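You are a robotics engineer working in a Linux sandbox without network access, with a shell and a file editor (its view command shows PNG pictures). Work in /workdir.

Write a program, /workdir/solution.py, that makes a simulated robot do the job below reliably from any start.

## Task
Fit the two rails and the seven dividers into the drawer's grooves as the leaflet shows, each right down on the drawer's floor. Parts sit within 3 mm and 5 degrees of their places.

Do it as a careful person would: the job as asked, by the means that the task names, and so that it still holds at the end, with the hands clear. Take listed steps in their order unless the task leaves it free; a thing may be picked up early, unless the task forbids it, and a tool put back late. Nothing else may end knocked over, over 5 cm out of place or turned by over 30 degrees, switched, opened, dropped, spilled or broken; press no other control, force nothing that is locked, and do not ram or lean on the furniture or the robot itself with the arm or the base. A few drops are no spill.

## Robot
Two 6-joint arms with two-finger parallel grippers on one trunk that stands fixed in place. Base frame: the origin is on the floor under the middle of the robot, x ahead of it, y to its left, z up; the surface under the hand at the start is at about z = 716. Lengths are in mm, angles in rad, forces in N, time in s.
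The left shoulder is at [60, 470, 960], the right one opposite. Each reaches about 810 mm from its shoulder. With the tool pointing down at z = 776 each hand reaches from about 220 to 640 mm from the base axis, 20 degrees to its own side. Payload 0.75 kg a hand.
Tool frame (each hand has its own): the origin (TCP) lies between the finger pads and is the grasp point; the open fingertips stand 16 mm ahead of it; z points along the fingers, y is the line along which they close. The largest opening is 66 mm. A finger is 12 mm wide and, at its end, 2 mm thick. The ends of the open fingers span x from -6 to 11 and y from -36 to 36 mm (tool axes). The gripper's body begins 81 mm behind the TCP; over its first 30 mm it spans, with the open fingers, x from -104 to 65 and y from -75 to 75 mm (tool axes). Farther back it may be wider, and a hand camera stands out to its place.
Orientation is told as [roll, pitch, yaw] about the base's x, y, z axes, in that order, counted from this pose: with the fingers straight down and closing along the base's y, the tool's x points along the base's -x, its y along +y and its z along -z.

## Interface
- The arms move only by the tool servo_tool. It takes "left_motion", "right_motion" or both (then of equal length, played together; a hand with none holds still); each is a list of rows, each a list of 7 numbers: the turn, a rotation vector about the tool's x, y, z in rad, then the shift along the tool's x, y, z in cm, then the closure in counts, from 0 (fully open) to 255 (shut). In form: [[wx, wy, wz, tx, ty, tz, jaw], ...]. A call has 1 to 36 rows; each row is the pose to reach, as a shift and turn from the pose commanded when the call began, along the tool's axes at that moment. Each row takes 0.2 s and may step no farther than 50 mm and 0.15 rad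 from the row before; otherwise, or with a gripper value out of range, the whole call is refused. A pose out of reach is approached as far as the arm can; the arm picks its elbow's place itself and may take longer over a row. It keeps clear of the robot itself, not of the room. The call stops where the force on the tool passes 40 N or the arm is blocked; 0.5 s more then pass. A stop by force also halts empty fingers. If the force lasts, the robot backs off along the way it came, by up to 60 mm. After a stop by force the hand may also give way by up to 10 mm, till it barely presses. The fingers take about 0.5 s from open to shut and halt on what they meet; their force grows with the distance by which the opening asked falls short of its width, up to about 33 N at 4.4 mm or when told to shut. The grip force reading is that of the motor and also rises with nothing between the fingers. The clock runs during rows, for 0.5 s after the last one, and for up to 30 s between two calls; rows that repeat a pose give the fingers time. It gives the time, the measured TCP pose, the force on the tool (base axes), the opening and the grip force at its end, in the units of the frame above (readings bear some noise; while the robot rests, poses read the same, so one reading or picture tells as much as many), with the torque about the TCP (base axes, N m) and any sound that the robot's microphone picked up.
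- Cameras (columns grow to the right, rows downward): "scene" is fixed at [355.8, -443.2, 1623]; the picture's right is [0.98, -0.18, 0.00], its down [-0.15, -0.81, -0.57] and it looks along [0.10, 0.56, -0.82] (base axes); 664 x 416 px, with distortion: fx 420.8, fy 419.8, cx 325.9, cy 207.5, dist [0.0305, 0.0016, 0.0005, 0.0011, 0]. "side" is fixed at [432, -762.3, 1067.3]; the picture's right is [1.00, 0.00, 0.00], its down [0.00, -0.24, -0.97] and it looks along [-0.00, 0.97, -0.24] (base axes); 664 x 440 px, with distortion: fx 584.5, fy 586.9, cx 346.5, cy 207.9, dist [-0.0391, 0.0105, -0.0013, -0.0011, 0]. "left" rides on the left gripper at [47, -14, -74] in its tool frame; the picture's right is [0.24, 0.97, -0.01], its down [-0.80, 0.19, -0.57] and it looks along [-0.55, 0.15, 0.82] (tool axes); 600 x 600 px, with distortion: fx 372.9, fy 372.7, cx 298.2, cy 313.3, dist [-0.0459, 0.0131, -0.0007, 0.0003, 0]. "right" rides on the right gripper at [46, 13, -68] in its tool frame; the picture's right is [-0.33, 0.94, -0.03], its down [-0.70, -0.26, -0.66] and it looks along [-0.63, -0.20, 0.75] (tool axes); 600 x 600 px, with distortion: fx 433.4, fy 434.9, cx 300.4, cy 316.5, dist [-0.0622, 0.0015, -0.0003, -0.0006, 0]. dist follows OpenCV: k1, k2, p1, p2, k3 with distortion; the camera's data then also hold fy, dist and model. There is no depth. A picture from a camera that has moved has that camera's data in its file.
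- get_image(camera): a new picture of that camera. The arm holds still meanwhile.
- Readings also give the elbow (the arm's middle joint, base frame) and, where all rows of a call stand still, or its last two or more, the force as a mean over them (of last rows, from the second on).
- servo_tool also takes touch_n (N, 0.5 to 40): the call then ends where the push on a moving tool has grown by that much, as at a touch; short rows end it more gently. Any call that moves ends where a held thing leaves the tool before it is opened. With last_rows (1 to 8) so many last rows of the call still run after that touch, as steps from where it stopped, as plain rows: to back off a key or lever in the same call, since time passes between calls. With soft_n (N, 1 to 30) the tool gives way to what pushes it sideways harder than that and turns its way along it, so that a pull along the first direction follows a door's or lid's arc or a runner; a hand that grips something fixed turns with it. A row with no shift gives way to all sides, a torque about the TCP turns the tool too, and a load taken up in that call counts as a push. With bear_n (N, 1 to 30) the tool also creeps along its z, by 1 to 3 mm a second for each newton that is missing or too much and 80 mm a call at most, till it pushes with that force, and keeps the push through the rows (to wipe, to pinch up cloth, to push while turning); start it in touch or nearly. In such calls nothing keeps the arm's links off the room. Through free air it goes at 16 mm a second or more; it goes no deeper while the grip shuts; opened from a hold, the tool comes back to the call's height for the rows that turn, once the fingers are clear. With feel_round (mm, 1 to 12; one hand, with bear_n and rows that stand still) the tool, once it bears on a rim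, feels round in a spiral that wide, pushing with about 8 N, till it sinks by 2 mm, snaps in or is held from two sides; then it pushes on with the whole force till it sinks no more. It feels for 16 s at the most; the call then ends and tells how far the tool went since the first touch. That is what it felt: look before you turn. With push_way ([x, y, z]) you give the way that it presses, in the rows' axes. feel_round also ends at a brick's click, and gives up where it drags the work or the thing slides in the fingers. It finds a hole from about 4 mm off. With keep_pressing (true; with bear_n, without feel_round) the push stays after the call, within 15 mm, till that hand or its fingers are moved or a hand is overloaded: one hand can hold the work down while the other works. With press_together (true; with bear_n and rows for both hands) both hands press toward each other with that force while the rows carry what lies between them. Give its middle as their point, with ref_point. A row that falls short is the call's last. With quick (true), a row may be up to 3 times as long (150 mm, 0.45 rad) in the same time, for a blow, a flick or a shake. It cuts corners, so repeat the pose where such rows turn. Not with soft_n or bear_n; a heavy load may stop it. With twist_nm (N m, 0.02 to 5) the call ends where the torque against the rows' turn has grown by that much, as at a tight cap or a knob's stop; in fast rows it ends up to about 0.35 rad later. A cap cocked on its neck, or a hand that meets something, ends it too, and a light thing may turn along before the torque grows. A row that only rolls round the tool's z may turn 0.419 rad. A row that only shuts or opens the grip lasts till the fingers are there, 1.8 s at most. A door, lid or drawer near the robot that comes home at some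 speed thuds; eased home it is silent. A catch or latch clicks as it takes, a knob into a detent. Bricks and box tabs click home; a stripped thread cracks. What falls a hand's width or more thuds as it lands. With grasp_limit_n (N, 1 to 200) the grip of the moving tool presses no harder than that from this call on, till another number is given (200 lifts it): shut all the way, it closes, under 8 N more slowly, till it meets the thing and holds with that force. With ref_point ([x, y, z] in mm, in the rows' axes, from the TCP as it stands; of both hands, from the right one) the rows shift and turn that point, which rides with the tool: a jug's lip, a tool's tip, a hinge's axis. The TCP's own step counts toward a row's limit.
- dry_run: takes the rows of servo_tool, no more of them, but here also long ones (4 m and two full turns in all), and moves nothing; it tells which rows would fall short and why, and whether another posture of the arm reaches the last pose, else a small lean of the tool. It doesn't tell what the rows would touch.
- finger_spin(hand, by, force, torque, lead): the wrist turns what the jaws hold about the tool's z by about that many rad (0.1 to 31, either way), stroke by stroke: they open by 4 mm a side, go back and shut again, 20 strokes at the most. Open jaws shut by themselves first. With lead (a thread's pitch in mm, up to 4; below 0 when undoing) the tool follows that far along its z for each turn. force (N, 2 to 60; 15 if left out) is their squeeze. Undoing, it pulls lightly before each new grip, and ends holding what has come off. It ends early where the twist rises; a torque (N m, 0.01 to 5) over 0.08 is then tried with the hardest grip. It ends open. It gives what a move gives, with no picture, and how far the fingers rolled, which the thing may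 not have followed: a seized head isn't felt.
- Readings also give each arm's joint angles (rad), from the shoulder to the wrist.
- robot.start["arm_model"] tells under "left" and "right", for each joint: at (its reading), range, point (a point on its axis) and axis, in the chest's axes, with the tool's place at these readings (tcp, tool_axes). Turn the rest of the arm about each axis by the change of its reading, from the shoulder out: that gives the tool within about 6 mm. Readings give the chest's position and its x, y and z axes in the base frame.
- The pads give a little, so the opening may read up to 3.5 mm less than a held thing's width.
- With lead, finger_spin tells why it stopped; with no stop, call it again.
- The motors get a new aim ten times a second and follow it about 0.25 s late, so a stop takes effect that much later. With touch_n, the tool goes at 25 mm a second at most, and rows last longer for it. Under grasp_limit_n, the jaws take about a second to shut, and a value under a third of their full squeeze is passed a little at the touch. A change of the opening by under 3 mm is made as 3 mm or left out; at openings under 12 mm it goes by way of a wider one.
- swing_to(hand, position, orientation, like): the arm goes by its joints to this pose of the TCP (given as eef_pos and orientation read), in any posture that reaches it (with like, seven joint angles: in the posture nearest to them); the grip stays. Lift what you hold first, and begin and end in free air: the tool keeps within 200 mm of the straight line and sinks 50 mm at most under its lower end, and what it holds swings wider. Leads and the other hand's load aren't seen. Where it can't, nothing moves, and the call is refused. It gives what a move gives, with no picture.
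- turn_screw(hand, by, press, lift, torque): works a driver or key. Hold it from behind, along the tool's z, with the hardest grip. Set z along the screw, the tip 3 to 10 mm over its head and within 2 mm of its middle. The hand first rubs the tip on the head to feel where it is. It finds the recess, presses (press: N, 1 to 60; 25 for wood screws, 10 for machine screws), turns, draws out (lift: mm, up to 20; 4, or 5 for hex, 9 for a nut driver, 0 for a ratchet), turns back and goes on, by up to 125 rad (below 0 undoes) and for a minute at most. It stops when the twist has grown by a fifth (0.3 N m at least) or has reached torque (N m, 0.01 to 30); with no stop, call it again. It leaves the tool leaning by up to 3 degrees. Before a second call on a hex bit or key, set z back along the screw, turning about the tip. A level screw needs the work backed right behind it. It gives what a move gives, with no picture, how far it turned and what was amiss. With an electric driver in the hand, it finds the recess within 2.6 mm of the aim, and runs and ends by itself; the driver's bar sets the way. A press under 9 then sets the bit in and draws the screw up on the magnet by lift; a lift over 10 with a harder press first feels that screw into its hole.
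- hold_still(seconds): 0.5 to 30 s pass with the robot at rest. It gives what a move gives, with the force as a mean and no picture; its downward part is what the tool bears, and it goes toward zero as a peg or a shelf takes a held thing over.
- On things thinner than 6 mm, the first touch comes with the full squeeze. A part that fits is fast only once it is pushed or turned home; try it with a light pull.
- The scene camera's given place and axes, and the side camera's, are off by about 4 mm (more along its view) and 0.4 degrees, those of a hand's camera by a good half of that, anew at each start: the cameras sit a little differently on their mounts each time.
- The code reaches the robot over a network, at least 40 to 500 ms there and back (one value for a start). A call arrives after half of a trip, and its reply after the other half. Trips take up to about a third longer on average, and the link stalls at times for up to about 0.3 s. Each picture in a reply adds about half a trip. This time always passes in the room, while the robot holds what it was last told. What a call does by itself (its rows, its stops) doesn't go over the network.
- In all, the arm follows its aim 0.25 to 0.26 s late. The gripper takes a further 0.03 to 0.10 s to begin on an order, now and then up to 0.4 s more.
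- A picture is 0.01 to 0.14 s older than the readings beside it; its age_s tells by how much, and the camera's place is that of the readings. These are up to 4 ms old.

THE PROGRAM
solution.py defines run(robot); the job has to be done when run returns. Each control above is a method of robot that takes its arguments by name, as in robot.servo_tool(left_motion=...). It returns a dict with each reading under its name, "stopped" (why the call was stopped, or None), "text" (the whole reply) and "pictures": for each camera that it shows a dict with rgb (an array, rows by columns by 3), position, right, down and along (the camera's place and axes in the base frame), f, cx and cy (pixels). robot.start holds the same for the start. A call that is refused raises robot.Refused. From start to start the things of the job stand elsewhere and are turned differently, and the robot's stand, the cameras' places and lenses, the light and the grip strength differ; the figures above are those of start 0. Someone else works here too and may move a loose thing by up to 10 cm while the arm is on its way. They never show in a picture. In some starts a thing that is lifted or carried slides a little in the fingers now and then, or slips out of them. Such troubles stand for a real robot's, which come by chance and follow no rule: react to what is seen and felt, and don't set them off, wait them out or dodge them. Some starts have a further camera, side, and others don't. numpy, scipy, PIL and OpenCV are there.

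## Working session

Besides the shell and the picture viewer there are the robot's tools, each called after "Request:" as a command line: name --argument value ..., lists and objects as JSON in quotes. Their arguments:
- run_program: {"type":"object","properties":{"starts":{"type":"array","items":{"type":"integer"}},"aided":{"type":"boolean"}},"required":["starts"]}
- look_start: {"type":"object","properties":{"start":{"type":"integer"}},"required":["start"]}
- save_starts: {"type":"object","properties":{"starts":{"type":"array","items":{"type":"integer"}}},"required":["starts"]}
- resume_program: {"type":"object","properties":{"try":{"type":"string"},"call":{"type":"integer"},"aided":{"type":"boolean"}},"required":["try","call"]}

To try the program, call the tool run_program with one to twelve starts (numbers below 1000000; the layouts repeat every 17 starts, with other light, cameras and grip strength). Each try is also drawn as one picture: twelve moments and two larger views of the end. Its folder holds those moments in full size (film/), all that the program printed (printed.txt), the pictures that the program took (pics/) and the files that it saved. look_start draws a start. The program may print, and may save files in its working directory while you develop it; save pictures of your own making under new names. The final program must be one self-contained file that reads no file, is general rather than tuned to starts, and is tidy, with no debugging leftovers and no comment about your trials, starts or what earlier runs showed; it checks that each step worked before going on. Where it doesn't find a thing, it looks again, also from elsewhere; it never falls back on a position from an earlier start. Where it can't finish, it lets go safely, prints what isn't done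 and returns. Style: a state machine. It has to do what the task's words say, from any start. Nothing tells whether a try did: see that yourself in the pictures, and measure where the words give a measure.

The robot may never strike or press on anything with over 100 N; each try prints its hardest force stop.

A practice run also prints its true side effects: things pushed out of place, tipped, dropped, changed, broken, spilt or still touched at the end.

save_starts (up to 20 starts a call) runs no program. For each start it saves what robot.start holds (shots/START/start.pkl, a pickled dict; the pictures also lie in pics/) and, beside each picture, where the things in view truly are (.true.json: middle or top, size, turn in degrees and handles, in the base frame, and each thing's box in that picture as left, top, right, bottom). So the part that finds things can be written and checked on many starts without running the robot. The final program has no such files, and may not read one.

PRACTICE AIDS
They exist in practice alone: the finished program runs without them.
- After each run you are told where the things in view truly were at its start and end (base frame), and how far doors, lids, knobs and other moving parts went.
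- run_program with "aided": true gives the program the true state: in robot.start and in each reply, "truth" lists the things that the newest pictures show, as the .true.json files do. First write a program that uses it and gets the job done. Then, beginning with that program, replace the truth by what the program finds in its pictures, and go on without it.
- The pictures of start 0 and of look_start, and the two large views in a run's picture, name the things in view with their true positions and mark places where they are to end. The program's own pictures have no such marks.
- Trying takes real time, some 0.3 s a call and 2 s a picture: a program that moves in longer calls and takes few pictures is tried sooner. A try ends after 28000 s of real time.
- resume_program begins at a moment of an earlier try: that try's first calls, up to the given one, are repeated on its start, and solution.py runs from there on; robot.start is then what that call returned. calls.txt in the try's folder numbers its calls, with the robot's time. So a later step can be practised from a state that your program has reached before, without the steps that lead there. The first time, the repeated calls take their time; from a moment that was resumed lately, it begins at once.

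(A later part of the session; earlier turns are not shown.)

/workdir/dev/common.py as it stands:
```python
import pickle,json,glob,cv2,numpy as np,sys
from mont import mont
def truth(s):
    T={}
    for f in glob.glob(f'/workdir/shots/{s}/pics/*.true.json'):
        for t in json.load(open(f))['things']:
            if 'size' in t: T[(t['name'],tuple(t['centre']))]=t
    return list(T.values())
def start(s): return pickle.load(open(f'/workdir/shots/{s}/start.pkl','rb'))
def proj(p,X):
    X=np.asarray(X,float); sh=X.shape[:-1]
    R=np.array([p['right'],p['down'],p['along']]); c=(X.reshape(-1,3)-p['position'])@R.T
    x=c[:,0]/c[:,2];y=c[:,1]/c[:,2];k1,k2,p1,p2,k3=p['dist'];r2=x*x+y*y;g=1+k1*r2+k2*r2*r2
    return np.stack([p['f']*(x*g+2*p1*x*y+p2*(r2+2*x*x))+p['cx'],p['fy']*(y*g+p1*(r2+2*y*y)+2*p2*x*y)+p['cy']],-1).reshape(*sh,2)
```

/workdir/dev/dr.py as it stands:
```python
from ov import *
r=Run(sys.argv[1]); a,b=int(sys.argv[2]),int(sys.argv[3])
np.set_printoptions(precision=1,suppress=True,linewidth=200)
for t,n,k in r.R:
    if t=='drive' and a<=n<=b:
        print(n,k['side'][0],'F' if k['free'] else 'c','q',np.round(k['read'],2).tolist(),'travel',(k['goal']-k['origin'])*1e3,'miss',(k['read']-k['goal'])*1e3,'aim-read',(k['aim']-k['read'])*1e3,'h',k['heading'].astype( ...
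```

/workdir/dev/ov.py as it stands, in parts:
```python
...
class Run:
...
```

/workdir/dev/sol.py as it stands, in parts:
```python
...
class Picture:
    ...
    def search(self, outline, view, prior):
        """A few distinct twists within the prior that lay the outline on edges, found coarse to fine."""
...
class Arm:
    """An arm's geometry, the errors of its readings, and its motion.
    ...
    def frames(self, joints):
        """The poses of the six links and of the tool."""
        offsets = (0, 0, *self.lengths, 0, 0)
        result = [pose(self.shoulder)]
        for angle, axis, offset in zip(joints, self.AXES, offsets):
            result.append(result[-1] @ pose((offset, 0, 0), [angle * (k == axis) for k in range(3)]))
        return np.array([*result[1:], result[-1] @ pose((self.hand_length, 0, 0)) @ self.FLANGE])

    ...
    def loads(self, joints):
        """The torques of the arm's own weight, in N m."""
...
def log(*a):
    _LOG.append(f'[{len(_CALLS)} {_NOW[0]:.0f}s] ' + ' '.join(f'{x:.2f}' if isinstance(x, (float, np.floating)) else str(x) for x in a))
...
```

```bash
cd /workdir && rm -f view/a.png && ./py dev/ov.py 019_167 499:m 500:m 503:m 504:m 553:m 554:m && ./py dev/dr.py 019_167 490 556 | cut -c1-260
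```

```text
491 l F q [-0.83, -0.26, 0.56, 1.07, 0.57, -1.32] travel [ -1.9   0.1  54.4  77.6 -37.1 -71. ] miss [ -2.3   2.6   5.  -17.7  10.5   5.9] aim-read [ -4.7 -11.4 -14.5   6.7  -6.1   2.4] h [-1  1  1  1 -1 -1] err [-2.6  1.4 -6.1]
494 l F q [-0.83, -0.27, 0.55, 1.07, 0.56, -1.32] travel [  1.9   0.   -5.7  20.5 -11.2 -11.6] miss [ -1.   -0.5  -6.2 -18.8   0.9  14.1] aim-read [  6.  -21.6 -19.1  14.8  -0.2  -8.1] h [ 1  0 -1  1 -1 -1] err [-0.7 -1.5  1.3]
495 l F q [-0.83, -0.26, 0.56, 1.11, 0.56, -1.35] travel [  1.2   0.9   6.2  19.9   0.  -15.4] miss [ -1.5   1.9   4.8  14.7   1.9 -14.1] aim-read [  6.9 -11.8 -14.4 -12.9   1.   16. ] h [ 1  1  1  1  0 -1] err [-0.6  0.5 -2.2]
496 l F q [-0.83, -0.26, 0.56, 1.09, 0.56, -1.33] travel [  1.8  -0.9  -4.8 -13.6  -3.5  12.8] miss [-1.6  1.3 -1.  -3.8  1.6  7.4] aim-read [  7.5 -36.2 -23.6  -2.3  -1.1   8.5] h [ 1 -1 -1 -1 -1  1] err [-0.9 -0.7 -1. ]
497 l F q [-0.83, -0.26, 0.56, 1.09, 0.56, -1.34] travel [ 1.7  0.   0.9  4.9 -2.  -8.7] miss [-1.   0.1 -0.3 -2.1  4.9 -1.4] aim-read [  7.5 -23.2 -10.4   0.8  -4.8   5.3] h [ 1  0  1  1 -1 -1] err [-0.4  0.3 -0.3]
498 l c q [-0.82, -0.24, 0.55, 1.11, 0.55, -1.36] travel [  1.5  23.1 -10.6  20.  -11.9 -19.8] miss [ 0.7 -1.6  2.3 -0.2 -0.9 -0.7] aim-read [  6.2  -9.4 -26.6  -4.5  -0.   14.8] h [ 1  1 -1 -1 -1  1] err [0.1 0.4 0.2]
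501 l c q [-0.83, -0.23, 0.53, 1.09, 0.56, -1.33] travel [ -0.9  12.8 -23.4  -7.    8.   10.2] miss [ -3.1  -1.3  -0.9 -11.6   4.3  15. ] aim-read [ -0.9  -9.8 -23.4   6.9  -0.4  -0.9] h [-1  1 -1 -1  1  1] err [-1.8 -1.3  0.1]
502 l c q [-0.83, -0.22, 0.52, 1.13, 0.56, -1.37] travel [  1.8  15.8  10.   46.5 -13.5 -56.5] miss [ -6.5  -1.4 -19.6  -7.5  12.7  15.1] aim-read [  2.5 -34.1   9.    6.8 -13.6 -10.9] h [-1 -1  1  1 -1 -1] err [-0.5 -4.1  8.3]
505 l c q [-0.82, -0.24, 0.57, 1.17, 0.51, -1.4] travel [ 14.1  -4.9  39.9  25.  -48.1 -22.6] miss [ -2.9 -12.4   4.5   8.5  -0.3  -4.7] aim-read [ -1.1   1.5 -28.7  -9.3   4.2   8.9] h [-1  1 -1  1  1 -1] err [-0.5 -2.1  7.9]
508 l c q [-0.82, -0.22, 0.54, 1.16, 0.52, -1.4] travel [  2.6  24.4 -19.4  -0.9   4.5  -6.9] miss [-3.8 -7.3 -9.7  1.7  6.1  5. ] aim-read [ 10.7 -28.2  -0.9  -2.6  -6.9  -0.8] h [ 1 -1  1  1 -1 -1] err [ 0.4 -3.   9.5]
511 l c q [-0.82, -0.24, 0.63, 1.41, 0.47, -1.65] travel [   4.7  -35.6  104.6  263.2  -52.4 -260. ] miss [ -0.7  10.9  -5.5 -13.9   4.7  10.8] aim-read [  7.6 -46.   -5.   13.1  -5.2  -6.6] h [ 1 -1  1  1 -1 -1] err [-0.7  0.9 -6.7]
512 l c q [-0.82, -0.24, 0.64, 1.47, 0.47, -1.71] travel [ -0.4   6.3   9.9  54.7  -6.4 -57.2] miss [ 0.1 -0.8 -4.   4.1  3.3 -2. ] aim-read [ -4.1 -34.3  -6.4  -5.   -3.8   6.2] h [-1 -1  1  1 -1 -1] err [ 1.  -0.   2.7]
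515 l c q [-0.82, -0.24, 0.66, 1.57, 0.49, -1.81] travel [  -8.7   -3.4   14.   123.2   28.6 -120.1] miss [  1.3   3.7  -0.8 -24.5   0.8  21.3] aim-read [ -5.2 -38.7  -9.5  23.7   3.8 -17.1] h [-1 -1  1  1  1 -1] err [-0.1  1.8 -4.4]
516 l c q [-0.82, -0.29, 0.68, 1.51, 0.49, -1.74] travel [  0.  -52.4  18.2 -62.8   1.5  71.5] miss [ 0.8  5.   5.1  4.9 -2.  -5.3] aim-read [  0.7 -39.8 -15.5  -9.7   6.4  19.5] h [ 0 -1  1 -1  1  1] err [-0.6  1.  -5.5]
518 l F q [-1.25, -0.88, 1.52, -1.66, 0.85, 2.12] travel [ -428.8  -596.2   849.6 -3154.4   356.   3844. ] miss [ -1.9   2.4  -8.3 -12.5   0.9  21.7] aim-read [ -2.   -4.2 -14.3   5.4   4.1  -7.6] h [-1  1 -1 -1  1  1] err [-0.1 -3.   3.2]
520 l F q [-1.25, -0.77, 1.54, -1.74, 0.85, 2.26] travel [ -3.3 108.   18.6 -81.9  -2.3 131.5] miss [ 1.2  1.2  2.4 -4.  -2.7  7.5] aim-read [-3.7 -5.  -7.4  3.5  2.6 -3.7] h [-1  1  1 -1 -1  1] err [ 1.1  0.3 -1.3]
521 l F q [-1.25, -0.77, 1.54, -1.72, 0.85, 2.24] travel [-1.2 -1.2 -2.4  4.   2.7 -7.5] miss [ 1.3  1.2  0.8 11.7 -0.5 -7.3] aim-read [ -4.6 -30.  -20.2  -6.9   6.3  -1.2] h [-1 -1 -1  1  1 -1] err [ 0.1  1.4 -2.2]
522 l F q [-1.25, -0.77, 1.53, -1.73, 0.85, 2.25] travel [ -1.3  -1.2  -0.8 -11.7   0.    7.3] miss [ 1.1  0.9 -1.9  6.1 -0.5 -2. ] aim-read [ -5.  -30.1 -17.7  -8.4   4.1   4.7] h [-1 -1 -1 -1  0  1] err [ 0.5  0.1 -0.6]
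523 l c q [-1.26, -0.76, 1.54, -1.76, 0.86, 2.28] travel [ -1.1  19.9   1.6 -23.5   4.7  28.6] miss [ 0.9 -5.5 -1.2 -4.9  8.2  4.2] aim-read [-5.2  0.2 -4.4  0.9 -2.3 -0.9] h [-1  1  1 -1  1  1] err [-0.2 -0.8  4.9]
524 l c q [-1.26, -0.76, 1.54, -1.76, 0.86, 2.28] travel [0. 0. 0. 0. 0. 0.] miss [-0.1 -0.7  1.1  1.5 -1.5  0.3] aim-read [  1.2 -16.7 -13.4  -3.9   5.1  -1.4] h [0 0 0 0 0 0] err [ 0.   0.3 -0.3]
526 l F q [-1.25, -0.89, 1.52, -1.62, 0.85, 2.08] travel [   0.  -138.3  -18.9  134.4  -19.6 -206.1] miss [ 1.7  1.6  2.2 -2.4  2.4  3.1] aim-read [ -0.6 -30.5 -22.2   1.5  -1.4  -8.6] h [ 0 -1 -1  1 -1 -1] err [ 0.5  0.5 -1.2]
529 l F q [-1.29, -0.95, 1.43, -1.18, 0.75, 1.66] travel [ -39.1  -59.5  -85.6  451.6 -105.8 -423.3] miss [ 2.7  2.   3.  -7.4 -0.3  8.8] aim-read [ -7.  -31.8 -24.6   7.7  -0.5 -15.7] h [-1 -1 -1  1 -1 -1] err [ 1.1  0.3 -1.4]
532 l F q [-1.29, -0.89, 1.47, -1.27, 0.72, 1.79] travel [  0.   55.7  35.8 -93.7 -31.1 130.5] miss [-0.8 -0.   0.6 -3.1 -1.8  1.7] aim-read [-0.4 -6.8 -9.7  4.   1.3 -4.4] h [ 0  1  1 -1 -1  1] err [-0.2 -0.3  0.1]
534 l F q [-1.29, -0.82, 1.49, -1.37, 0.7, 1.93] travel [   0.8   69.9   24.5 -107.9  -21.6  143.9] miss [ 0.6 -0.9 -4.   5.   2.3 -2.4] aim-read [ 3.6 -6.3 -4.8 -2.6 -1.8 -1.1] h [ 1  1  1 -1 -1  1] err [ 0.3 -0.6  1.5]
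536 l F q [-1.29, -0.95, 1.44, -1.17, 0.75, 1.66] travel [   0.  -129.6  -56.1  202.1   54.2 -269.2] miss [ 2.7  1.   1.8 -2.7  0.5  4.7] aim-read [ -4.3 -31.4 -23.5   6.2   3.5 -16. ] h [ 0 -1 -1  1  1 -1] err [ 1.2  0.4 -0.9]
538 l F q [-0.83, -0.25, 0.43, 0.82, 0.67, -1.08] travel [  462.1   718.2 -1013.4  1982.8   -72.6 -2716.6] miss [ -7.9 -11.1   8.9   9.8  -5.8 -30.2] aim-read [  5.3  -4.9 -32.7  -3.6   3.9  16.4] h [ 1  1 -1  1 -1 -1] err [-3.2 -4.7  5.6]
539 r F q [0.38, -0.45, 0.78, 1.08, 0.73, 0.89] travel [  18.8   28.1  -39.5  -99.4  -95.9 1439.6] miss [-1.6  0.1  0.7 -6.9 -0.5 13.4] aim-read [  5.  -12.9 -12.5   9.   -2.1  -9.6] h [ 1  1 -1 -1 -1  1] err [ 0.4 -1.5 -1.1]
542 l F q [-0.83, -0.27, 0.55, 0.99, 0.6, -1.25] travel [   0.8  -22.   111.5  173.7  -74.1 -166. ] miss [-1.  -0.4  8.  -1.4 -1.1 -0.8] aim-read [  4.5  -8.3 -22.3   2.    2.3   3.3] h [ 1  1  1  1 -1 -1] err [-1.5  0.3 -3.2]
545 l F q [-0.83, -0.27, 0.54, 1.0, 0.59, -1.26] travel [  1.1   2.1  -3.5  14.1  -7.1 -12.9] miss [-1.   0.8 -7.   1.6  2.5  0.9] aim-read [  5.3  -9.3 -24.4  -0.3  -0.8   2. ] h [ 1  1 -1  1 -1 -1] err [ 0.5 -0.9  2.4]
546 l F q [-0.83, -0.27, 0.54, 1.0, 0.59, -1.26] travel [ 1.1  0.   6.9  0.  -2.7  0. ] miss [-1.8  1.1 -6.6  0.6  3.5  1. ] aim-read [  6.6 -22.2  -9.2  -1.6  -2.6   5.9] h [ 1  0  1  0 -1  0] err [-0.  -1.2  1.9]
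547 l F q [-0.83, -0.27, 0.55, 1.01, 0.58, -1.27] travel [ 1.9  0.   6.5  0.  -3.9 -4.4] miss [-0.1 -0.3  3.   9.4 -4.7 -4.8] aim-read [  5.6 -20.9 -17.  -10.4   4.7   7.4] h [ 1  0  1  0 -1 -1] err [ 0.1 -0.4  0. ]
548 l c q [-0.83, -0.24, 0.53, 1.01, 0.59, -1.28] travel [  1.   22.1  -8.9   9.9  -4.1 -18.9] miss [ -0.8   3.   -7.3 -11.    6.9   9.2] aim-read [  6.4 -11.8 -20.7   5.   -1.2   3.4] h [ 1  1 -1 -1  1  1] err [-0.3 -0.1 -0.4]
551 l c q [-0.83, -0.24, 0.53, 1.0, 0.59, -1.27] travel [  1.8   5.9 -11.1  -3.5  -2.7   6.5] miss [-1.6 -1.9  3.3 -4.2  0.6 -3. ] aim-read [  7.1  -7.  -31.3  -1.8   0.4  15.6] h [ 1  1 -1 -1 -1  1] err [-1.3 -0.6 -0.4]
552 l c q [-0.84, -0.23, 0.51, 1.02, 0.58, -1.29] travel [  0.2  15.7   7.2  35.9 -12.  -35.6] miss [ -6.8  -3.8 -18.8 -17.5   9.9  18.3] aim-read [  1.6 -29.8   4.2  14.9  -8.8 -14.3] h [-1 -1  1  1 -1 -1] err [-1.3 -5.2  8.8]
555 l c q [-0.82, -0.21, 0.43, 0.82, 0.64, -1.08] travel [  20.3   16.4  -83.6 -203.4   49.1  200.2] miss [-3.7  0.9 -4.2 -3.1  5.7  6.6] aim-read [  9.3 -10.2 -24.   -2.9  -0.2   6.1] h [ 1  1 -1 -1  1  1] err [-1.6 -1.7  0.4]
556 l c q [-0.82, -0.23, 0.42, 0.77, 0.67, -1.04] travel [  0.  -31.2  -2.  -30.8  23.3  38.8] miss [  0.9   6.   -7.7 -13.5   8.5  10.3] aim-read [ -0.7 -39.8 -20.6   7.5  -3.    2.4] h [ 0 -1 -1 -1  1  1] err [-0.2  0.8 -3. ]
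```

View /workdir/view/a.png

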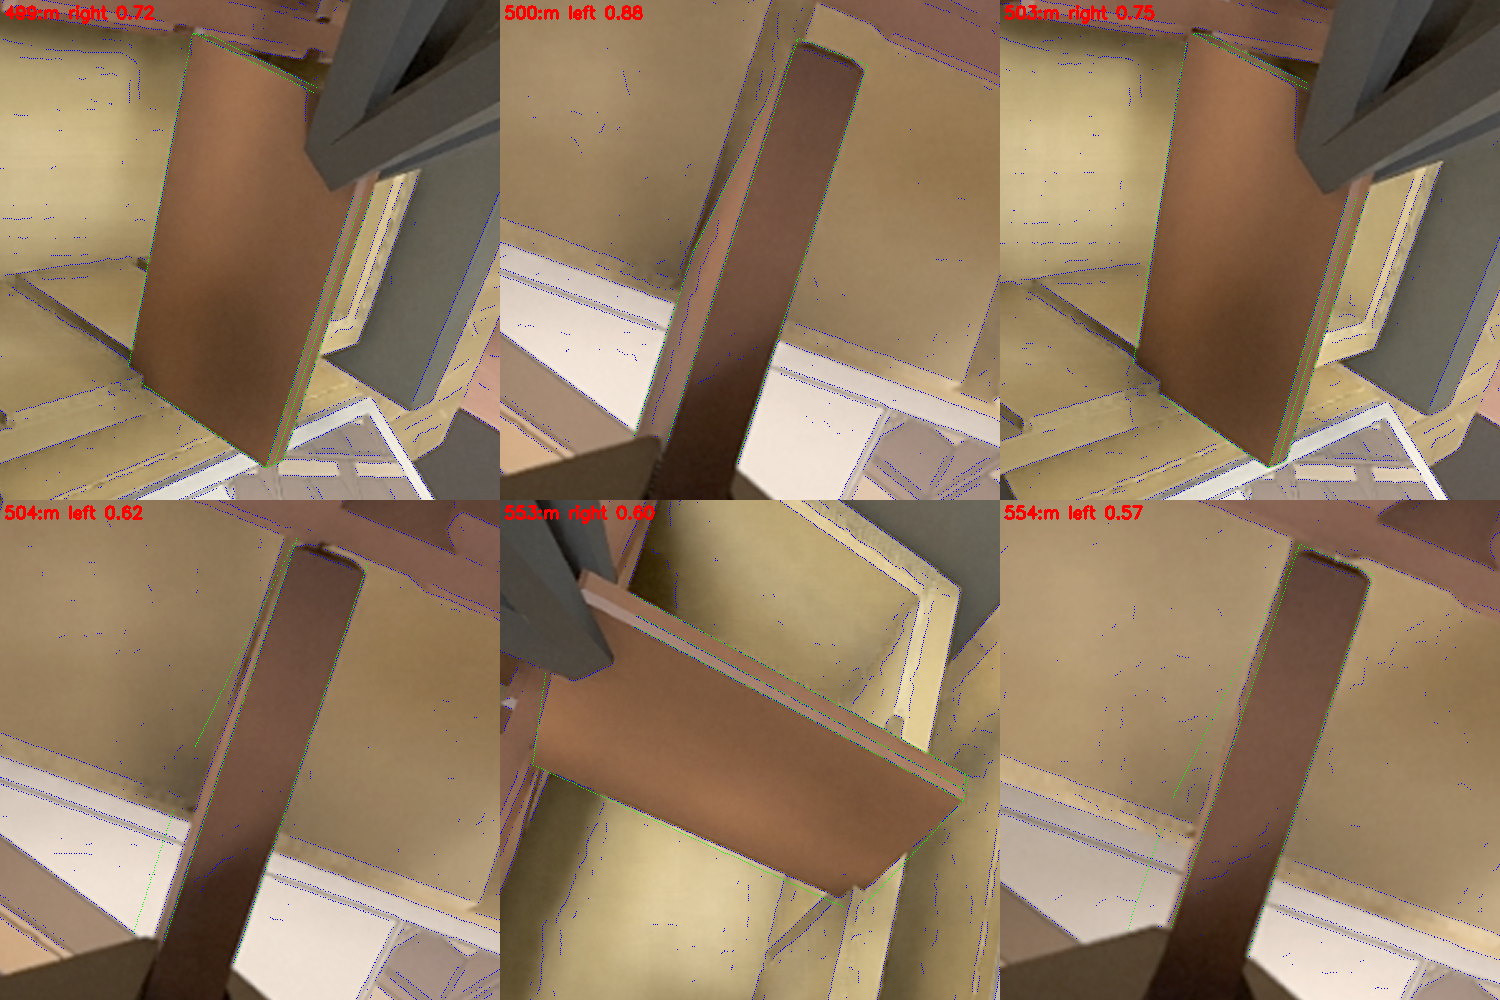

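```bash
cd /workdir && cat > dev/tl.py <<'E'
import glob,re,sys,numpy as np
rows=[]
for run in sys.argv[1:]:
  for d in sorted(glob.glob(f'/workdir/runs/{int(run):03d}_start*')):
    try: L=open(d+'/log.txt').read().split('\n')
    except: continue
    st=int(d.split('start')[1]); leg=None; cur=None; prev=None
    num=lambda s:np.array(re.findall(r'-?\d+\.?\d*',s),float)
    for l in L:
        if ' LEG ' in l:
            m=re.search(r'LEG (\w+) .*?(\d) (left|right) (\S+) grasp \[(.*?)\]',l); leg=(m[1],m[2],m[3],float(m[4]),num(m[5]))
        if 'STATE enter_tail' in l: cur=dict(n=l.split()[0][1:],prev=prev)
        if ' feet ' in l: prev=num(re.search(r'feet \[(.*?)\]',l)[1])
        if cur is not None:
            if ' slid ' in l and 'slid' not in cur: cur['slid']=num(re.search(r'slid \[(.*?)\]',l)[1])
            if ' feet ' in l and 'f' not in cur: cur['f']=prev
            m=re.search(r'\] (IN \w+ 1 (\S+)|MISSED|LEADOUT)',l)
            if m:
                rows.append((run,st,leg,cur,m[2] or m[1])); cur=None
np.set_printoptions(precision=1,suppress=True,linewidth=200)
for kind in ('medium',):
  for run,st,leg,c,o in sorted(rows,key=lambda r:(r[2][1],r[2][2],r[2][3])):
    if leg[0]==kind: print(run,st,'L%d'%(st%17),c['n'],leg[1],leg[2][0],leg[3],'g',leg[4][[0,2]],'%.2f'%leg[4][4],'pre',c['prev'][[3,4]],'slid',c['slid'][[3,4,5]],'then',c.get('f',np.zeros(6))[[3,4,5]],o)
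E
./py dev/tl.py 12 14 19
```

```text
12 111 L9 405 2 l 0.02 g [ 0.  -2.8] -0.08 pre [0.6 0.3] slid [-0.4  0.1 49.4] then [-0.3  0.2 44.5] 1.50
12 113 L11 426 2 l 0.02 g [ 0.  -1.2] -0.08 pre [-0.2 -0.1] slid [-0.6  0.5 54.7] then [ 0.2  0.3 43.1] 0
12 115 L13 417 2 l 0.02 g [ 0.  -1.5] -0.08 pre [-0.5  0.8] slid [-0.4  1.7 57. ] then [-0.6  2.6 50.9] MISSED
12 119 L0 435 2 l 0.02 g [ 0.  -1.9] -0.08 pre [ 0.  -0.1] slid [-0.3  0.2 51.1] then [-0.2 -0.3 37.4] 0
14 153 L0 438 2 l 0.02 g [ 0.  -1.9] -0.08 pre [ 0.5 -0.2] slid [-0.4 -0.1 52.1] then [-0.5  0.2 41.9] 0
14 154 L1 413 2 l 0.02 g [ 0.  -2.3] -0.08 pre [0.6 0. ] slid [-0.1 -0.1 50.1] then [-0.   0.7 41.7] 0
19 161 L8 380 2 l 0.02 g [ 0. -2.] -0.00 pre [ 0.8 -0.7] slid [-0.1 -0.2 51.5] then [-0.8 -0.  46.3] 2.50
19 162 L9 378 2 l 0.02 g [ 0.  -2.8] -0.00 pre [0.3 0.3] slid [-0.4  0.1 50.1] then [-0.9  0.5 40.7] 0
19 164 L11 478 2 l 0.02 g [ 0.  -1.2] -0.08 pre [ 1.1 -0.5] slid [-0.1 -0.1 53. ] then [-0.1  0.  43. ] 0
19 165 L12 429 2 l 0.02 g [ 0. -3.] -0.08 pre [-0.1 -0.2] slid [-0.1  0.  49.5] then [ 0.8 -0.2 39.4] 0
19 166 L13 394 2 l 0.02 g [ 0.  -1.6] -0.08 pre [ 1.3 -0. ] slid [ 0.1 -0.3 51.5] then [ 0.1 -0.  42.9] 0
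19 183 L13 449 2 l 0.02 g [ 0.  -1.5] -0.08 pre [0.7 0.1] slid [ 0.2  0.8 52.5] then [-0.   0.3 46.7] 1.50
12 104 L2 487 2 l 0.03 g [ 0.  -2.9] -0.08 pre [-0.4  0.1] slid [-0.3  0.  50.6] then [-0.1  0.7 44.8] 1.50
12 115 L13 457 2 l 0.03 g [ 0.  -1.6] -0.08 pre [ 2.5 -0.6] slid [-0.5  0.2 51.9] then [-0.3  0.1 46.5] 1.50
14 155 L2 427 2 l 0.03 g [ 0.  -2.8] -0.08 pre [2.8 2.6] slid [ 2.9  2.6 50.6] then [0. 0. 0.] LEADOUT
12 117 L15 364 2 l 0.05 g [ 0.  -1.1] -0.08 pre [-0.3  0.7] slid [-0.2  0.7 56.2] then [-0.1  0.2 44.2] 0
14 151 L15 413 2 l 0.05 g [ 0.  -1.1] -0.08 pre [-0.7 -0.1] slid [-0.6  1.1 54.8] then [-0.5 -0.  46.3] 0
14 155 L2 473 2 l 0.06 g [ 0.  -2.8] 0.16 pre [1.4 0.2] slid [-0.4  0.6 48.4] then [-0.2  0.2 39.4] 0
12 108 L6 398 2 l 0.08 g [ 0.  -2.9] -0.16 pre [ 0.8 -0.2] slid [-0.5  0.2 49.7] then [-0.7  0.3 40.9] 0
14 159 L6 437 2 l 0.08 g [ 0.  -2.9] -0.16 pre [ 0.8 -0.2] slid [-0.8  0.5 50. ] then [-0.3  0.1 42.7] 0
14 158 L5 447 2 l 0.52 g [ 0.  -1.2] -0.48 pre [ 0.  -0.4] slid [-0.5  0.1 55.5] then [ 0.   0.7 41.6] 0
14 157 L4 417 2 l 0.68 g [ 0.  -2.1] -0.48 pre [0.5 0.3] slid [-0.3  1.1 55.6] then [ 1.4  3.8 55.7] MISSED
14 157 L4 467 2 l 0.77 g [0.  3.9] -0.48 pre [-0.  -0.3] slid [ 0.1  0.4 50.6] then [-0.1  0.3 46.3] 1.50
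14 156 L3 405 2 l 1.72 g [-13.   4.] -0.64 pre [0.1 0.1] slid [ 0.3  0.3 50.8] then [ 0.6  2.  48.3] 1.50
12 105 L3 398 2 l 1.73 g [-13.   4.] -0.64 pre [1.  0.3] slid [-0.   1.3 54.1] then [ 0.   1.1 47.4] 1.50
19 180 L10 503 2 l 2.9 g [-13.7   4.9] -0.88 pre [-0.5  0.2] slid [-0.5  0.1 54.8] then [-0.3  3.1 50.5] 2.50
12 112 L10 553 2 l 2.96 g [-27.4   4.9] -0.80 pre [4.2 0.1] slid [ 4.2  2.2 53.7] then [0. 0. 0.] LEADOUT
12 112 L10 570 2 l 2.96 g [-27.4   4.9] -0.80 pre [-0.  -0.2] slid [ 0.1  0.6 54.5] then [-0.2  0.3 47.8] 2.50
14 163 L10 481 2 l 2.98 g [-27.5  10. ] -0.80 pre [-0.8 -0.2] slid [-0.9  1.6 55.3] then [-0.4  3.6 49.5] MISSED
19 197 L10 478 2 l 2.99 g [-27.5   9.9] -0.80 pre [ 0.1 -0.2] slid [-0.7  0.4 50.7] then [-0.6  0.4 47. ] 0
19 201 L14 624 2 l 4.57 g [-32.1   9.7] -0.96 pre [ 0.3 -0.4] slid [-0.6  0.9 54.5] then [-0.7  2.6 49.4] 1.50
19 201 L14 643 2 l 4.57 g [-32.1   9.7] -0.96 pre [ 1. -0.] slid [-0.8  0.3 55.4] then [ 0.5  2.8 49.6] MISSED
19 201 L14 668 2 l 4.57 g [-32.1   9.7] -0.96 pre [ 1.7 -0.3] slid [-0.6  0.6 54.3] then [-0.6  2.1 49. ] 2.50
14 150 L14 467 2 l 4.81 g [-32.1  14.7] -0.96 pre [0.9 1.1] slid [-0.3  0.8 52.5] then [-0.6  3.7 49. ] MISSED
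14 150 L14 514 2 l 4.81 g [-32.1  14.7] -0.96 pre [1.4 0.1] slid [-0.2  0.3 54.2] then [-0.2  2.5 49. ] 2.50
12 116 L14 449 2 l 4.87 g [-27.1  14.7] -1.04 pre [ 1.  -0.7] slid [-0.5  2.3 53.1] then [0. 0. 0.] LEADOUT
12 116 L14 465 2 l 4.87 g [-27.1  14.7] -1.04 pre [ 0.3 -0.7] slid [-0.3  1.6 52.9] then [ 0.2  3.1 48.5] 2.50
19 184 L14 460 2 l 4.89 g [-32.2  14.7] -0.96 pre [0.4 0.4] slid [-0.9  1.8 56.5] then [-0.1  2.7 51. ] 1.50
19 167 L14 550 2 l 4.9 g [-32.1   9.7] -0.96 pre [ 0.  -0.3] slid [-0.5  1.2 52. ] then [-1.1  5.  49.8] MISSED
12 133 L14 452 2 l 4.93 g [-32.1   9.7] -0.96 pre [ 0.6 -0.8] slid [-0.2  1.1 56.2] then [ 2.   3.9 53.9] MISSED
19 218 L14 464 2 l 4.95 g [-32.1  14.7] -1.04 pre [-0.2 -0.1] slid [-0.2  1.2 54.6] then [-0.7  3.3 49. ] 1.50
19 167 L14 500 2 l 5.02 g [-27.1  14.7] -1.04 pre [-0.  -0.7] slid [-0.1  1.6 52.5] then [-0.1  2.4 49.2] MISSED
19 167 L14 610 2 l 5.04 g [-32.1   9.7] -0.96 pre [0.7 0.1] slid [-0.7  1.  53.9] then [ 0.1  4.3 48.6] MISSED
19 167 L14 638 2 l 5.04 g [-32.1   9.7] -0.96 pre [2.9 2.5] slid [ 2.   6.4 56.5] then [0. 0. 0.] LEADOUT
19 167 L14 699 2 l 5.17 g [-27.1  14.7] -1.04 pre [-0.6 -1.1] slid [-0.8  0.8 53.9] then [ 2.1  2.6 50.7] MISSED
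19 167 L14 761 2 l 5.28 g [-27.1  14.7] -1.04 pre [-0.  -0.1] slid [-0.5  0.7 53.1] then [ 3.7  2.9 51. ] MISSED
12 133 L14 533 2 l 5.35 g [-32.1  14.7] -1.04 pre [-0.  0.] slid [-0.1  1.3 53.7] then [-0.3  3.7 49.2] MISSED
12 135 L16 365 2 r 1.22 g [ 0.  -1.5] 0.48 pre [ 0.  -0.6] slid [-0.7 -0.9 56. ] then [ 0.2 -0.6 47.9] 1.50
14 152 L16 381 2 r 1.42 g [13.4  4.5] 0.48 pre [0.1 0.9] slid [-0.1  0.5 53.5] then [ 0.1  0.6 39.1] 0
14 160 L7 411 2 r 2.44 g [-12.8  -2.2] -0.72 pre [-0.2 -0.8] slid [-0.4 -0.8 53. ] then [-0.  -1.  43.1] 0
12 113 L11 479 4 l 0.03 g [ 0.  -1.2] -0.08 pre [-0.  -0.5] slid [-0.4 -0.2 53.3] then [ 0.4 -0.1 45. ] 0
19 164 L11 538 4 l 0.03 g [ 0.  -1.2] -0.08 pre [0.8 0.1] slid [-0.5  0.1 55.5] then [-0.3  0.5 44.7] 0
19 165 L12 487 4 l 0.03 g [ 0. -3.] -0.08 pre [0.7 0.2] slid [-0.1  0.4 49.9] then [ 0.4  0.2 37.7] 0
14 154 L1 467 4 l 0.08 g [ 0.  -2.3] -0.16 pre [-0.5  0.1] slid [-0.3  0.8 51.6] then [ 0.4  0.2 38.7] 0
14 153 L0 494 4 l 0.16 g [ 0.  -1.9] -0.24 pre [0.6 0.4] slid [ 0.2  0.4 54.5] then [-0.1  0.9 46.5] 1.50
12 119 L0 487 4 l 0.17 g [ 0.  -1.9] -0.24 pre [ 0.8 -0.9] slid [-0.5  0.3 50.8] then [-0.1 -0.2 35.5] 0
14 159 L6 496 4 l 1.25 g [0.  8.1] -0.64 pre [ 0.6 -0. ] slid [ 0.5  0.1 50.1] then [-0.1  0.8 44.2] 1.50
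12 108 L6 455 4 l 1.4 g [0.  8.1] -0.64 pre [ 1.3 -1.1] slid [-0.4 -0.3 48.6] then [-0.5  0.8 44.2] 1.50
12 135 L16 409 4 r 0.08 g [ 0.  -1.5] 0.16 pre [ 0.8 -0.3] slid [-0.6  0.1 52.6] then [-0.4 -0.5 47.1] 1.50
14 152 L16 417 4 r 0.08 g [ 0.  -1.5] 0.16 pre [0.  0.2] slid [-0.4  0.2 52.4] then [-0.5 -0.2 46.6] 1.50
14 157 L4 504 4 r 0.1 g [ 0.  -2.1] 0.16 pre [0.9 0.4] slid [-0.5 -0.1 52.7] then [-0.1  0.  42.8] 0
14 160 L7 449 4 r 0.1 g [ 0.  -2.1] 0.16 pre [ 0.  -0.1] slid [-0.6 -0.1 50.6] then [-0.7 -0.3 38.7] 0
12 111 L9 446 4 r 0.16 g [ 0.  -2.8] 0.24 pre [-0.  -0.4] slid [-0.2  0.1 49.7] then [-0.1 -0.4 43. ] 0
12 115 L13 499 4 r 0.16 g [ 0.  -1.6] 0.24 pre [-0.  -0.5] slid [-0.4 -0.3 51.7] then [-0.5 -0.5 47.5] 1.50
19 162 L9 414 4 r 0.16 g [ 0.  -2.8] 0.24 pre [ 0.8 -0.6] slid [-0.6 -1.  50.4] then [ 0.2 -0.2 36.5] 0
19 166 L13 434 4 r 0.16 g [ 0.  -1.6] 0.24 pre [-0.2 -0. ] slid [ 0.1  0.9 50.6] then [ 0.3  0.5 39.2] 0
12 117 L15 397 4 r 0.17 g [ 0.  -1.1] 0.24 pre [ 0.2 -0.3] slid [-0.4  0.1 51.7] then [ 0.1  0.3 41.8] 0
14 151 L15 452 4 r 0.17 g [ 0.  -1.1] 0.24 pre [ 0.5 -0.4] slid [-0.3  0.3 51.9] then [-0.5 -0.3 47.2] 1.50
19 183 L13 573 4 r 0.17 g [ 0.  -1.5] 0.24 pre [ 0.3 -0.4] slid [-0.1 -0.4 52.9] then [-0.5 -0.9 47.6] 1.50
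12 105 L3 446 4 r 0.31 g [ 0. -2.] 0.32 pre [1.1 1.1] slid [-0.5 -0.4 54.6] then [-0.1 -1.4 47.9] 1.50
14 156 L3 454 4 r 0.32 g [ 0. -2.] 0.32 pre [1.  0.4] slid [-0.  -0.1 50.9] then [ 0.1  0.1 43.9] 0
19 161 L8 491 4 r 0.37 g [ 0. -2.] -0.40 pre [-0.6 -0.2] slid [-0.3 -0.5 51.5] then [-0.4 -0.6 46.9] 1.50
19 161 L8 425 4 r 0.39 g [ 0. -2.] 0.32 pre [ 0.5 -0.5] slid [-1.2 -1.2 56.5] then [-5.7 -4.1 54.2] MISSED
19 161 L8 449 4 r 0.39 g [ 0. -2.] 0.32 pre [0.6 0.5] slid [-0.8 -1.3 55.3] then [ 1.3 -2.5 51. ] MISSED
12 104 L2 524 4 r 0.75 g [0.  3.1] 0.48 pre [0.2 0.6] slid [-0.5  0.1 48.1] then [ 0.4  0.3 37.5] 0
14 155 L2 515 4 r 0.75 g [0.  3.2] 0.48 pre [ 0.  -0.1] slid [-0.6 -1.  50.2] then [-0.1 -0.8 45. ] 1.50
12 112 L10 613 4 r 1.26 g [ 0.  -1.1] 0.48 pre [0.1 0.6] slid [-0.1 -0.2 53. ] then [ 0.2 -0.1 40.4] 0
19 197 L10 520 4 r 1.33 g [0. 5.] -0.56 pre [1.3 0.4] slid [-0.5 -0.  56.1] then [-0.4 -0.5 47.6] 1.50
14 163 L10 529 4 r 1.35 g [0. 5.] -0.56 pre [-0.3 -0.6] slid [-0.1 -0.8 55.8] then [ 0.6  0.3 43. ] 0
19 180 L10 558 4 r 1.37 g [13.7  4.9] 0.48 pre [0.2 0.2] slid [ 0.2  0.2 56.7] then [-0.8 -2.1 50.6] 1.50
19 201 L14 772 4 r 2.07 g [-13.6  -1.3] -0.72 pre [ 0.2 -0.4] slid [ 0.2  0.1 50.4] then [ 0.1 -1.5 49.3] 1.50
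14 158 L5 486 4 r 2.31 g [0.  9.8] -0.56 pre [0.8 0.6] slid [-0.5 -0.2 49.7] then [ 0.9  0.5 36.5] 0
12 116 L14 508 4 r 3.25 g [-32.1   4.7] -0.56 pre [ 0.3 -0.4] slid [ 0.2  0.6 51. ] then [-0.4 -1.1 47.8] 1.50
12 133 L14 579 4 r 3.28 g [-32.1   4.7] -0.56 pre [ 0.1 -0.4] slid [ 0.3 -0.8 54.5] then [ 0.7 -1.  43.9] 0
19 218 L14 501 4 r 3.31 g [-32.1   9.7] -0.56 pre [ 0.8 -0.1] slid [-0.8 -0.8 56.7] then [ 0.1 -1.6 48.8] 1.50
14 150 L14 565 4 r 3.48 g [-32.1   4.7] -0.56 pre [0.5 0.6] slid [ 0.1  0.3 51. ] then [-0.1 -1.3 48.4] 1.50
19 184 L14 504 4 r 3.48 g [-32.2   4.8] -0.56 pre [-0.8  0.2] slid [-0.7  0.7 55. ] then [-0.4 -0.8 47.7] 1.50
19 201 L14 717 4 r 3.55 g [-32.1   4.7] -0.56 pre [ 1.8 -3.9] slid [ 3.3 -4.9 50.3] then [0. 0. 0.] LEADOUT
19 201 L14 733 4 r 3.55 g [-32.1   4.7] -0.56 pre [7.9 9.1] slid [ 5.9 10.3 49.3] then [0. 0. 0.] LEADOUT
```

```bash
cd /workdir && sed -n 1,175p src/1_base.py; cat dev/faults3.py; cat build
```

```text
"""Fits two grooved rails and seven dividers into the grooves of a drawer.

One Kalman filter holds the places of the drawer and the parts together with the errors of the arms
and cameras; it is fed by matching edge models to the pictures. One arm sets each part in while the
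other watches. A part that no single arm can both fetch and fit is stood on the robot's deck and
taken up anew. The job itself is the state machine in class Job.

Lengths are in mm, angles in rad. A pose is a 4 x 4 matrix; a twist is a shift and a rotation vector.
"""
import itertools
from collections import Counter, namedtuple
from functools import cached_property, lru_cache

import cv2
import numpy as np
from scipy.spatial import cKDTree
from scipy.spatial.transform import Rotation

# The kit at its nominal size; its true scale is measured. The drawer's frame has its origin on the
# board under the drawer's middle, y toward the drawer's front and x across it, away from the robot.
# A part's frame has its origin in the part's middle, x along it and z up.
HALF_WIDTH, HALF_LENGTH = 123.3, 147.95         # to the bottoms of the walls' grooves
WALL, WALL_TOP, FLOOR = 8.3, 67.8, 9.8
BOARD = (163.5, 433.2, 13.5)                    # half width, half length, thickness
PITCH, GROOVE, RAIL_GROOVE = 48.18, 6.62, 12.05
RAIL_X, RAIL_CORE = (-24.07, 41.44), 2.98
RAMP, RAMP_DROP = 2.8, 7.0                      # the lead-in at the top of the end walls
HEIGHT = 48.18
SIZES = {"rail": (295.2, 11.55, HEIGHT), "long": (95.5, 6.05, HEIGHT),
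         "short": (58.9, 6.05, HEIGHT), "medium": (78.2, 6.05, HEIGHT)}

# The leaflet's steps: kind of part, lane (from the robot's side) and groove (from the drawer's front).
LEAFLET = (("rail", 1, None), ("rail", 0, None), ("long", 0, 2), ("long", 0, 5), ("short", 1, 1),
           ("short", 1, 3), ("short", 1, 5), ("medium", 2, 2), ("medium", 2, 4))

TABLE_ABOUT = 716.0
DECK_TOP, DECK_FRONT = 833.0, 175.0             # the robot's own platform between its arms
OPEN = 65.9

RANDOM = np.random.default_rng(0)


class Dropped(Exception):
    """The part has left the fingers."""


class Hindered(Exception):
    """A motion cannot be made."""


# ------------------------------------------------------------------------------------------ poses

def pose(shift=(0, 0, 0), turn=(0, 0, 0)):
    result = np.eye(4)
    result[:3, :3] = cv2.Rodrigues(np.array(turn, float))[0]
    result[:3, 3] = shift
    return result


def pose_from_axes(position, axes):
    left, _, right = np.linalg.svd(np.transpose(axes))
    result = pose(position)
    result[:3, :3] = left @ right
    return result


def inverse(place):
    result = np.eye(4)
    result[:3, :3] = place[:3, :3].T
    result[:3, 3] = -place[:3, 3] @ place[:3, :3]
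    return result


def apply(place, points):
    return np.asarray(points) @ place[:3, :3].T + place[:3, 3]


def raised(place, height):
    return pose((0, 0, height)) @ place


def twist(place):
    return np.r_[place[:3, 3], Rotation.from_matrix(place[:3, :3]).as_rotvec()]


def twisted(place, by):
    return place @ pose(by[:3], by[3:])


def adjoint(place):
    result = np.zeros((6, 6))
    result[:3, :3] = result[3:, 3:] = place[:3, :3]
    result[:3, 3:] = np.cross(place[:3, 3], place[:3, :3].T).T
    return result


def unit(vectors):
    return vectors / (np.linalg.norm(vectors, axis=-1, keepdims=True) + 1e-12)


HALF_TURNS = (pose(), pose(turn=(0, 0, np.pi)))


# ----------------------------------------------------------------------------------------- shapes

def corners(low, high):
    return np.array(list(itertools.product(*zip(low, high))), float)


def lattice(block, spacing):
    """Points all over the surface of a block that is given by its eight corners."""
    block = block.reshape(2, 2, 2, 3)
    shares = []
    for axis in range(3):
        length = np.linalg.norm(np.diff(block, axis=axis), axis=-1).max()
        share = np.linspace(0, 1, int(np.ceil(length / spacing)) + 1)
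        shares.append(np.c_[1 - share, share])
    points = np.einsum("ai,bj,ck,ijkx->abcx", *shares, block)
    outside = np.ones(points.shape[:3], bool)
    outside[1:-1, 1:-1, 1:-1] = False
    return points[outside]


def first_hits(eye, points, boxes):
    """For each point, at what multiple of the way from the eye a box is met; all in the boxes' frame."""
    rays = (points - eye).astype(np.float32)
    rays[np.abs(rays) < 1e-6] = 1e-6
    low, high = (boxes[:, 0] + 0.03 - eye).astype(np.float32), (boxes[:, 1] - 0.03 - eye).astype(np.float32)
    enter, leave = np.float32(0), np.float32(np.inf)
    for axis in range(3):
        a, b = low[:, axis] / rays[:, axis, None], high[:, axis] / rays[:, axis, None]
        enter, leave = np.maximum(enter, np.minimum(a, b)), np.minimum(leave, np.maximum(a, b))
    return np.where(enter < leave, enter, np.inf).min(1, initial=np.inf)


def unscreened(points, screens):
    """Which points show from the origin; screens are pairs of a pose and boxes in its frame."""
    shown = np.ones(len(points), bool)
    for place, boxes in screens:
        back = inverse(place)
        shown[shown] = first_hits(back[:3, 3], apply(back, points[shown]), boxes) >= 1
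    return shown


class Shape:
    """Edges to match, solids that hide edges, and the coarser boxes that an arm must keep off.

    A plain shape is all of one colour: its creases show poorly, and no other edges show on its faces.
    """

    def __init__(self, plain=False):
        self.plain = plain
        self.edges, self.solids, self.bulk = np.empty((0, 2, 3)), np.empty((0, 2, 3)), np.empty((0, 2, 3))

    def add_line(self, *points):
        self.edges = np.r_[self.edges, list(zip(points, points[1:]))]

    def add_solid(self, a, b):
        self.solids = np.r_[self.solids, [np.sort([a, b], axis=0)]]

    def add_bulk(self, a, b):
        self.bulk = np.r_[self.bulk, [np.sort([a, b], axis=0)]]

    def add_frame(self, low, high):
        for a, b in itertools.combinations(np.unique(corners(low, high), axis=0), 2):
            if np.count_nonzero(a - b) == 1:
                self.add_line(a, b)

    def add_block(self, low, high):
        self.add_frame(low, high)
        self.add_solid(low, high)
        self.add_bulk(low, high)

    def add_grooved_face(self, axis, root, face, half, grooves, width, foot, top, chamfer):
        """The chamfered lands between upright grooves, standing out from root to face along an axis."""


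# ---- development: first two drawer searches fail, later a falsified drawer place
_N = Counter(); _plan, _carry, _find = Job.plan, Job.carry, World.find_drawer
def find(self):
    ok = _find(self); _N['f'] += 1; log('INJECT find', _N['f'], ok, self.drawer.place[:3, 3])
    if _N['f'] < 3: self.drawer.known = False; return False
    return ok
def plan(self):
    return self.finish if sum(s.checked for s in self.world.slots) == 3 else _plan(self)
def carry(self):
    if self.slot.kind == 'long' and not _N['b']: _N['b'] = 1; self.world.drawer.local = twisted(self.world.drawer.local, np.array((30, -45, 0, 0, 0, -0.03)))
    return _carry(self)
Job.plan, Job.carry, World.find_drawer = plan, carry, find
#!/bin/bash
cd /workdir
if [ "$1" = final ]; then cat src/[0-9]_*.py | grep -v '#dbg' > solution.py; else cat src/[0-9]_*.py dev/hook.py > solution.py; fi
cat src/[0-9]_*.py dev/hook.py > dev/sol.py; ./py -m py_compile solution.py && wc -l solution.py
```

```bash
cd /workdir && cat > dev/kp.py <<'E'
from ov import *
np.set_printoptions(precision=3,suppress=True,linewidth=200)
for name in sys.argv[1:]:
  r=Run(name)
  for arm in r.w.arms:
    X=[];Y=[];G=[]
    for t,n,k in r.R:
        if t=='drive' and k['side']==arm.side:
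            c=r.C[n-1][2]; F=np.array(c[arm.side+'_ft_force']);T=np.array(c[arm.side+'_torque'])
            fr=arm.frames(k['read']); ax=fr[range(6),:3,Arm.AXES]
            J=np.cross(ax,fr[6,:3,3]-fr[:6,:3,3])/1000
            Y.append(J@F+ax@T); X.append(k['aim']-k['read']); G.append(arm.loads(k['read']))
    X,Y,G=map(np.array,(X,Y,G)); out=[]
    for j in range(6):
        A=np.c_[X[:,j],G[:,j],np.ones(len(X))]; b=np.linalg.lstsq(A,Y[:,j],rcond=None)[0]; out.append(f'{b[0]:.1f}({b[1]:.2f},{np.std(Y[:,j]-A@b):.2f}/{np.std(Y[:,j]):.2f})')
    print(name,arm.side,*out)
E
./py dev/kp.py 019_167 019_201 019_162; sed -n 175,245p src/1_base.py
```

```text
019_167 left -26.4(0.00,0.81/0.83) -100.5(-0.08,1.13/1.77) -84.9(-0.22,1.20/1.49) -2.9(0.11,0.27/0.27) 3.0(0.31,1.16/1.17) -2.0(-0.46,0.06/0.06)
019_167 right -11.2(0.00,0.66/0.66) -44.3(0.11,1.10/1.28) -132.2(0.40,1.34/1.90) 4.4(0.21,0.18/0.19) -21.2(1.29,1.51/1.53) -3.0(0.07,0.04/0.05)
019_201 left -19.9(0.00,0.81/0.81) -61.8(0.08,1.15/1.47) -52.1(0.05,1.59/1.78) 1.0(0.07,0.20/0.20) 11.4(-0.01,1.43/1.44) -4.3(-0.02,0.06/0.07)
019_201 right -12.7(0.00,0.86/0.86) -56.4(0.11,1.46/1.66) -26.0(0.09,1.76/1.85) 0.5(0.16,0.20/0.21) -37.1(0.89,1.57/1.62) -1.4(-0.54,0.05/0.05)
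019_162 left -39.4(0.00,0.32/0.37) -25.1(-0.02,0.96/0.99) -171.8(-0.12,1.13/1.80) -4.6(-0.01,0.15/0.15) 26.6(-0.59,1.22/1.23) -8.5(0.12,0.05/0.08)
019_162 right -21.3(0.00,0.44/0.45) -52.1(-0.13,1.20/1.33) -156.6(-0.28,1.18/1.78) 2.3(0.13,0.18/0.18) 15.1(-1.14,1.18/1.19) -5.0(-0.47,0.04/0.05)
        """The chamfered lands between upright grooves, standing out from root to face along an axis."""
        def point(depth, along, z):
            return (along, depth, z) if axis else (depth, along, z)

        crest, shoulder = face + np.sign(root - face) * chamfer, top - chamfer
        ends = [-half] + [groove + side * width / 2 for groove in grooves for side in (-1, 1)] + [half]
        for a, b in zip(ends[::2], ends[1::2]):
            self.add_frame(point(face, a, foot), point(face, b, shoulder))
            self.add_line(point(crest, a + chamfer, top), point(crest, b - chamfer, top))
            for end, inset in ((a, a + chamfer), (b, b - chamfer)):
                if abs(end) < half:
                    self.add_line(point(root, end, foot), point(root, end, shoulder), point(face, end, shoulder),
                                  point(crest, inset, top), point(root, inset, top))
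            self.add_solid(point(root, a, foot), point(face, b, shoulder))
            self.add_solid(point(root, a + chamfer, shoulder - 1), point(crest, b - chamfer, top))


def drawer_shape():
    shape = Shape()
    width, length = HALF_WIDTH + WALL, HALF_LENGTH + WALL
    side_face, end_face = HALF_WIDTH - 2.82, HALF_LENGTH - 3.56
    shape.add_frame((-width, -length, 0), (width, length, WALL_TOP))
    mouth = np.array([HALF_WIDTH + 0.7, HALF_LENGTH + RAMP, WALL_TOP])
    shape.add_frame(mouth * (-1, -1, 1), mouth)
    shape.add_bulk((-width, -length, 0), (width, length, FLOOR))
    shape.add_block((-143.9, length, 0), (143.9, length + 18, 96.3))
    shape.add_bulk((-16, length, 32), (16, length + 46, 64))
    shape.add_block(np.negative(BOARD), (*BOARD[:2], 0))
    for side in (-1, 1):
        shape.add_solid((side * HALF_WIDTH, -length, 0), (side * width, length, WALL_TOP))
        shape.add_solid((-width, side * HALF_LENGTH, 0), (width, side * length, WALL_TOP - RAMP_DROP))
        shape.add_solid((-width, side * (HALF_LENGTH + RAMP), 0), (width, side * length, WALL_TOP))
        shape.add_bulk((side * side_face, -length, 0), (side * width, length, WALL_TOP))
        shape.add_bulk((-width, side * end_face, 0), (width, side * length, WALL_TOP))
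        shape.add_grooved_face(0, side * HALF_WIDTH, side * side_face, HALF_LENGTH,
                               PITCH * np.arange(-2, 3), GROOVE, FLOOR, WALL_TOP, 1.8)
        shape.add_grooved_face(1, side * HALF_LENGTH, side * end_face, HALF_WIDTH,
                               RAIL_X, RAIL_GROOVE, FLOOR, WALL_TOP, 1.8)
    return shape


def part_shape(kind):
    shape = Shape(plain=True)
    half = np.array(SIZES[kind]) / 2
    if kind != "rail":
        shoulder, crest = half - (0, 0, 1.2), half - (1.2, 1.2, 0)
        shape.add_frame(-half, shoulder)
        shape.add_frame(crest * (-1, -1, 1), crest)
        shape.add_solid(-half, shoulder)
        shape.add_solid(crest * (-1, -1, 0), crest)
        shape.add_bulk(-half, half)
        return shape
    length, face, top = half
    grooves = PITCH * np.arange(-2, 3)
    shape.add_solid((1.5 - length, -RAIL_CORE, -top), (length - 1.5, RAIL_CORE, top))
    shape.add_bulk(-half, half)
    for side in (-1, 1):
        shape.add_grooved_face(1, side * RAIL_CORE, side * face, length, grooves, GROOVE, -top, top, 1.5)
        for inset, z in ((0, -top), (0, top - 1.5), (1.5, top)):
            shape.add_line((side * (length - inset), inset - face, z), (side * (length - inset), face - inset, z))
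        for groove in grooves:
            shape.add_line((groove - GROOVE / 2, side * RAIL_CORE, top), (groove + GROOVE / 2, side * RAIL_CORE, top))
    return shape


def fingers_shape(opening):
    """The outline of the open fingers as a hand's camera sees it, in the tool's frame."""
    shape = Shape()
    for side in (-1, 1):
        points = (np.array([(-21.5, 5.17, -40), (-1.35, -0.42, 16.1), (8.35, -0.42, 16.1), (8.35, 1.78, 16.1),
                            (14.46, 14.7, -14)]) + (0, opening / 2, 0)) * (1, side, 1)
```

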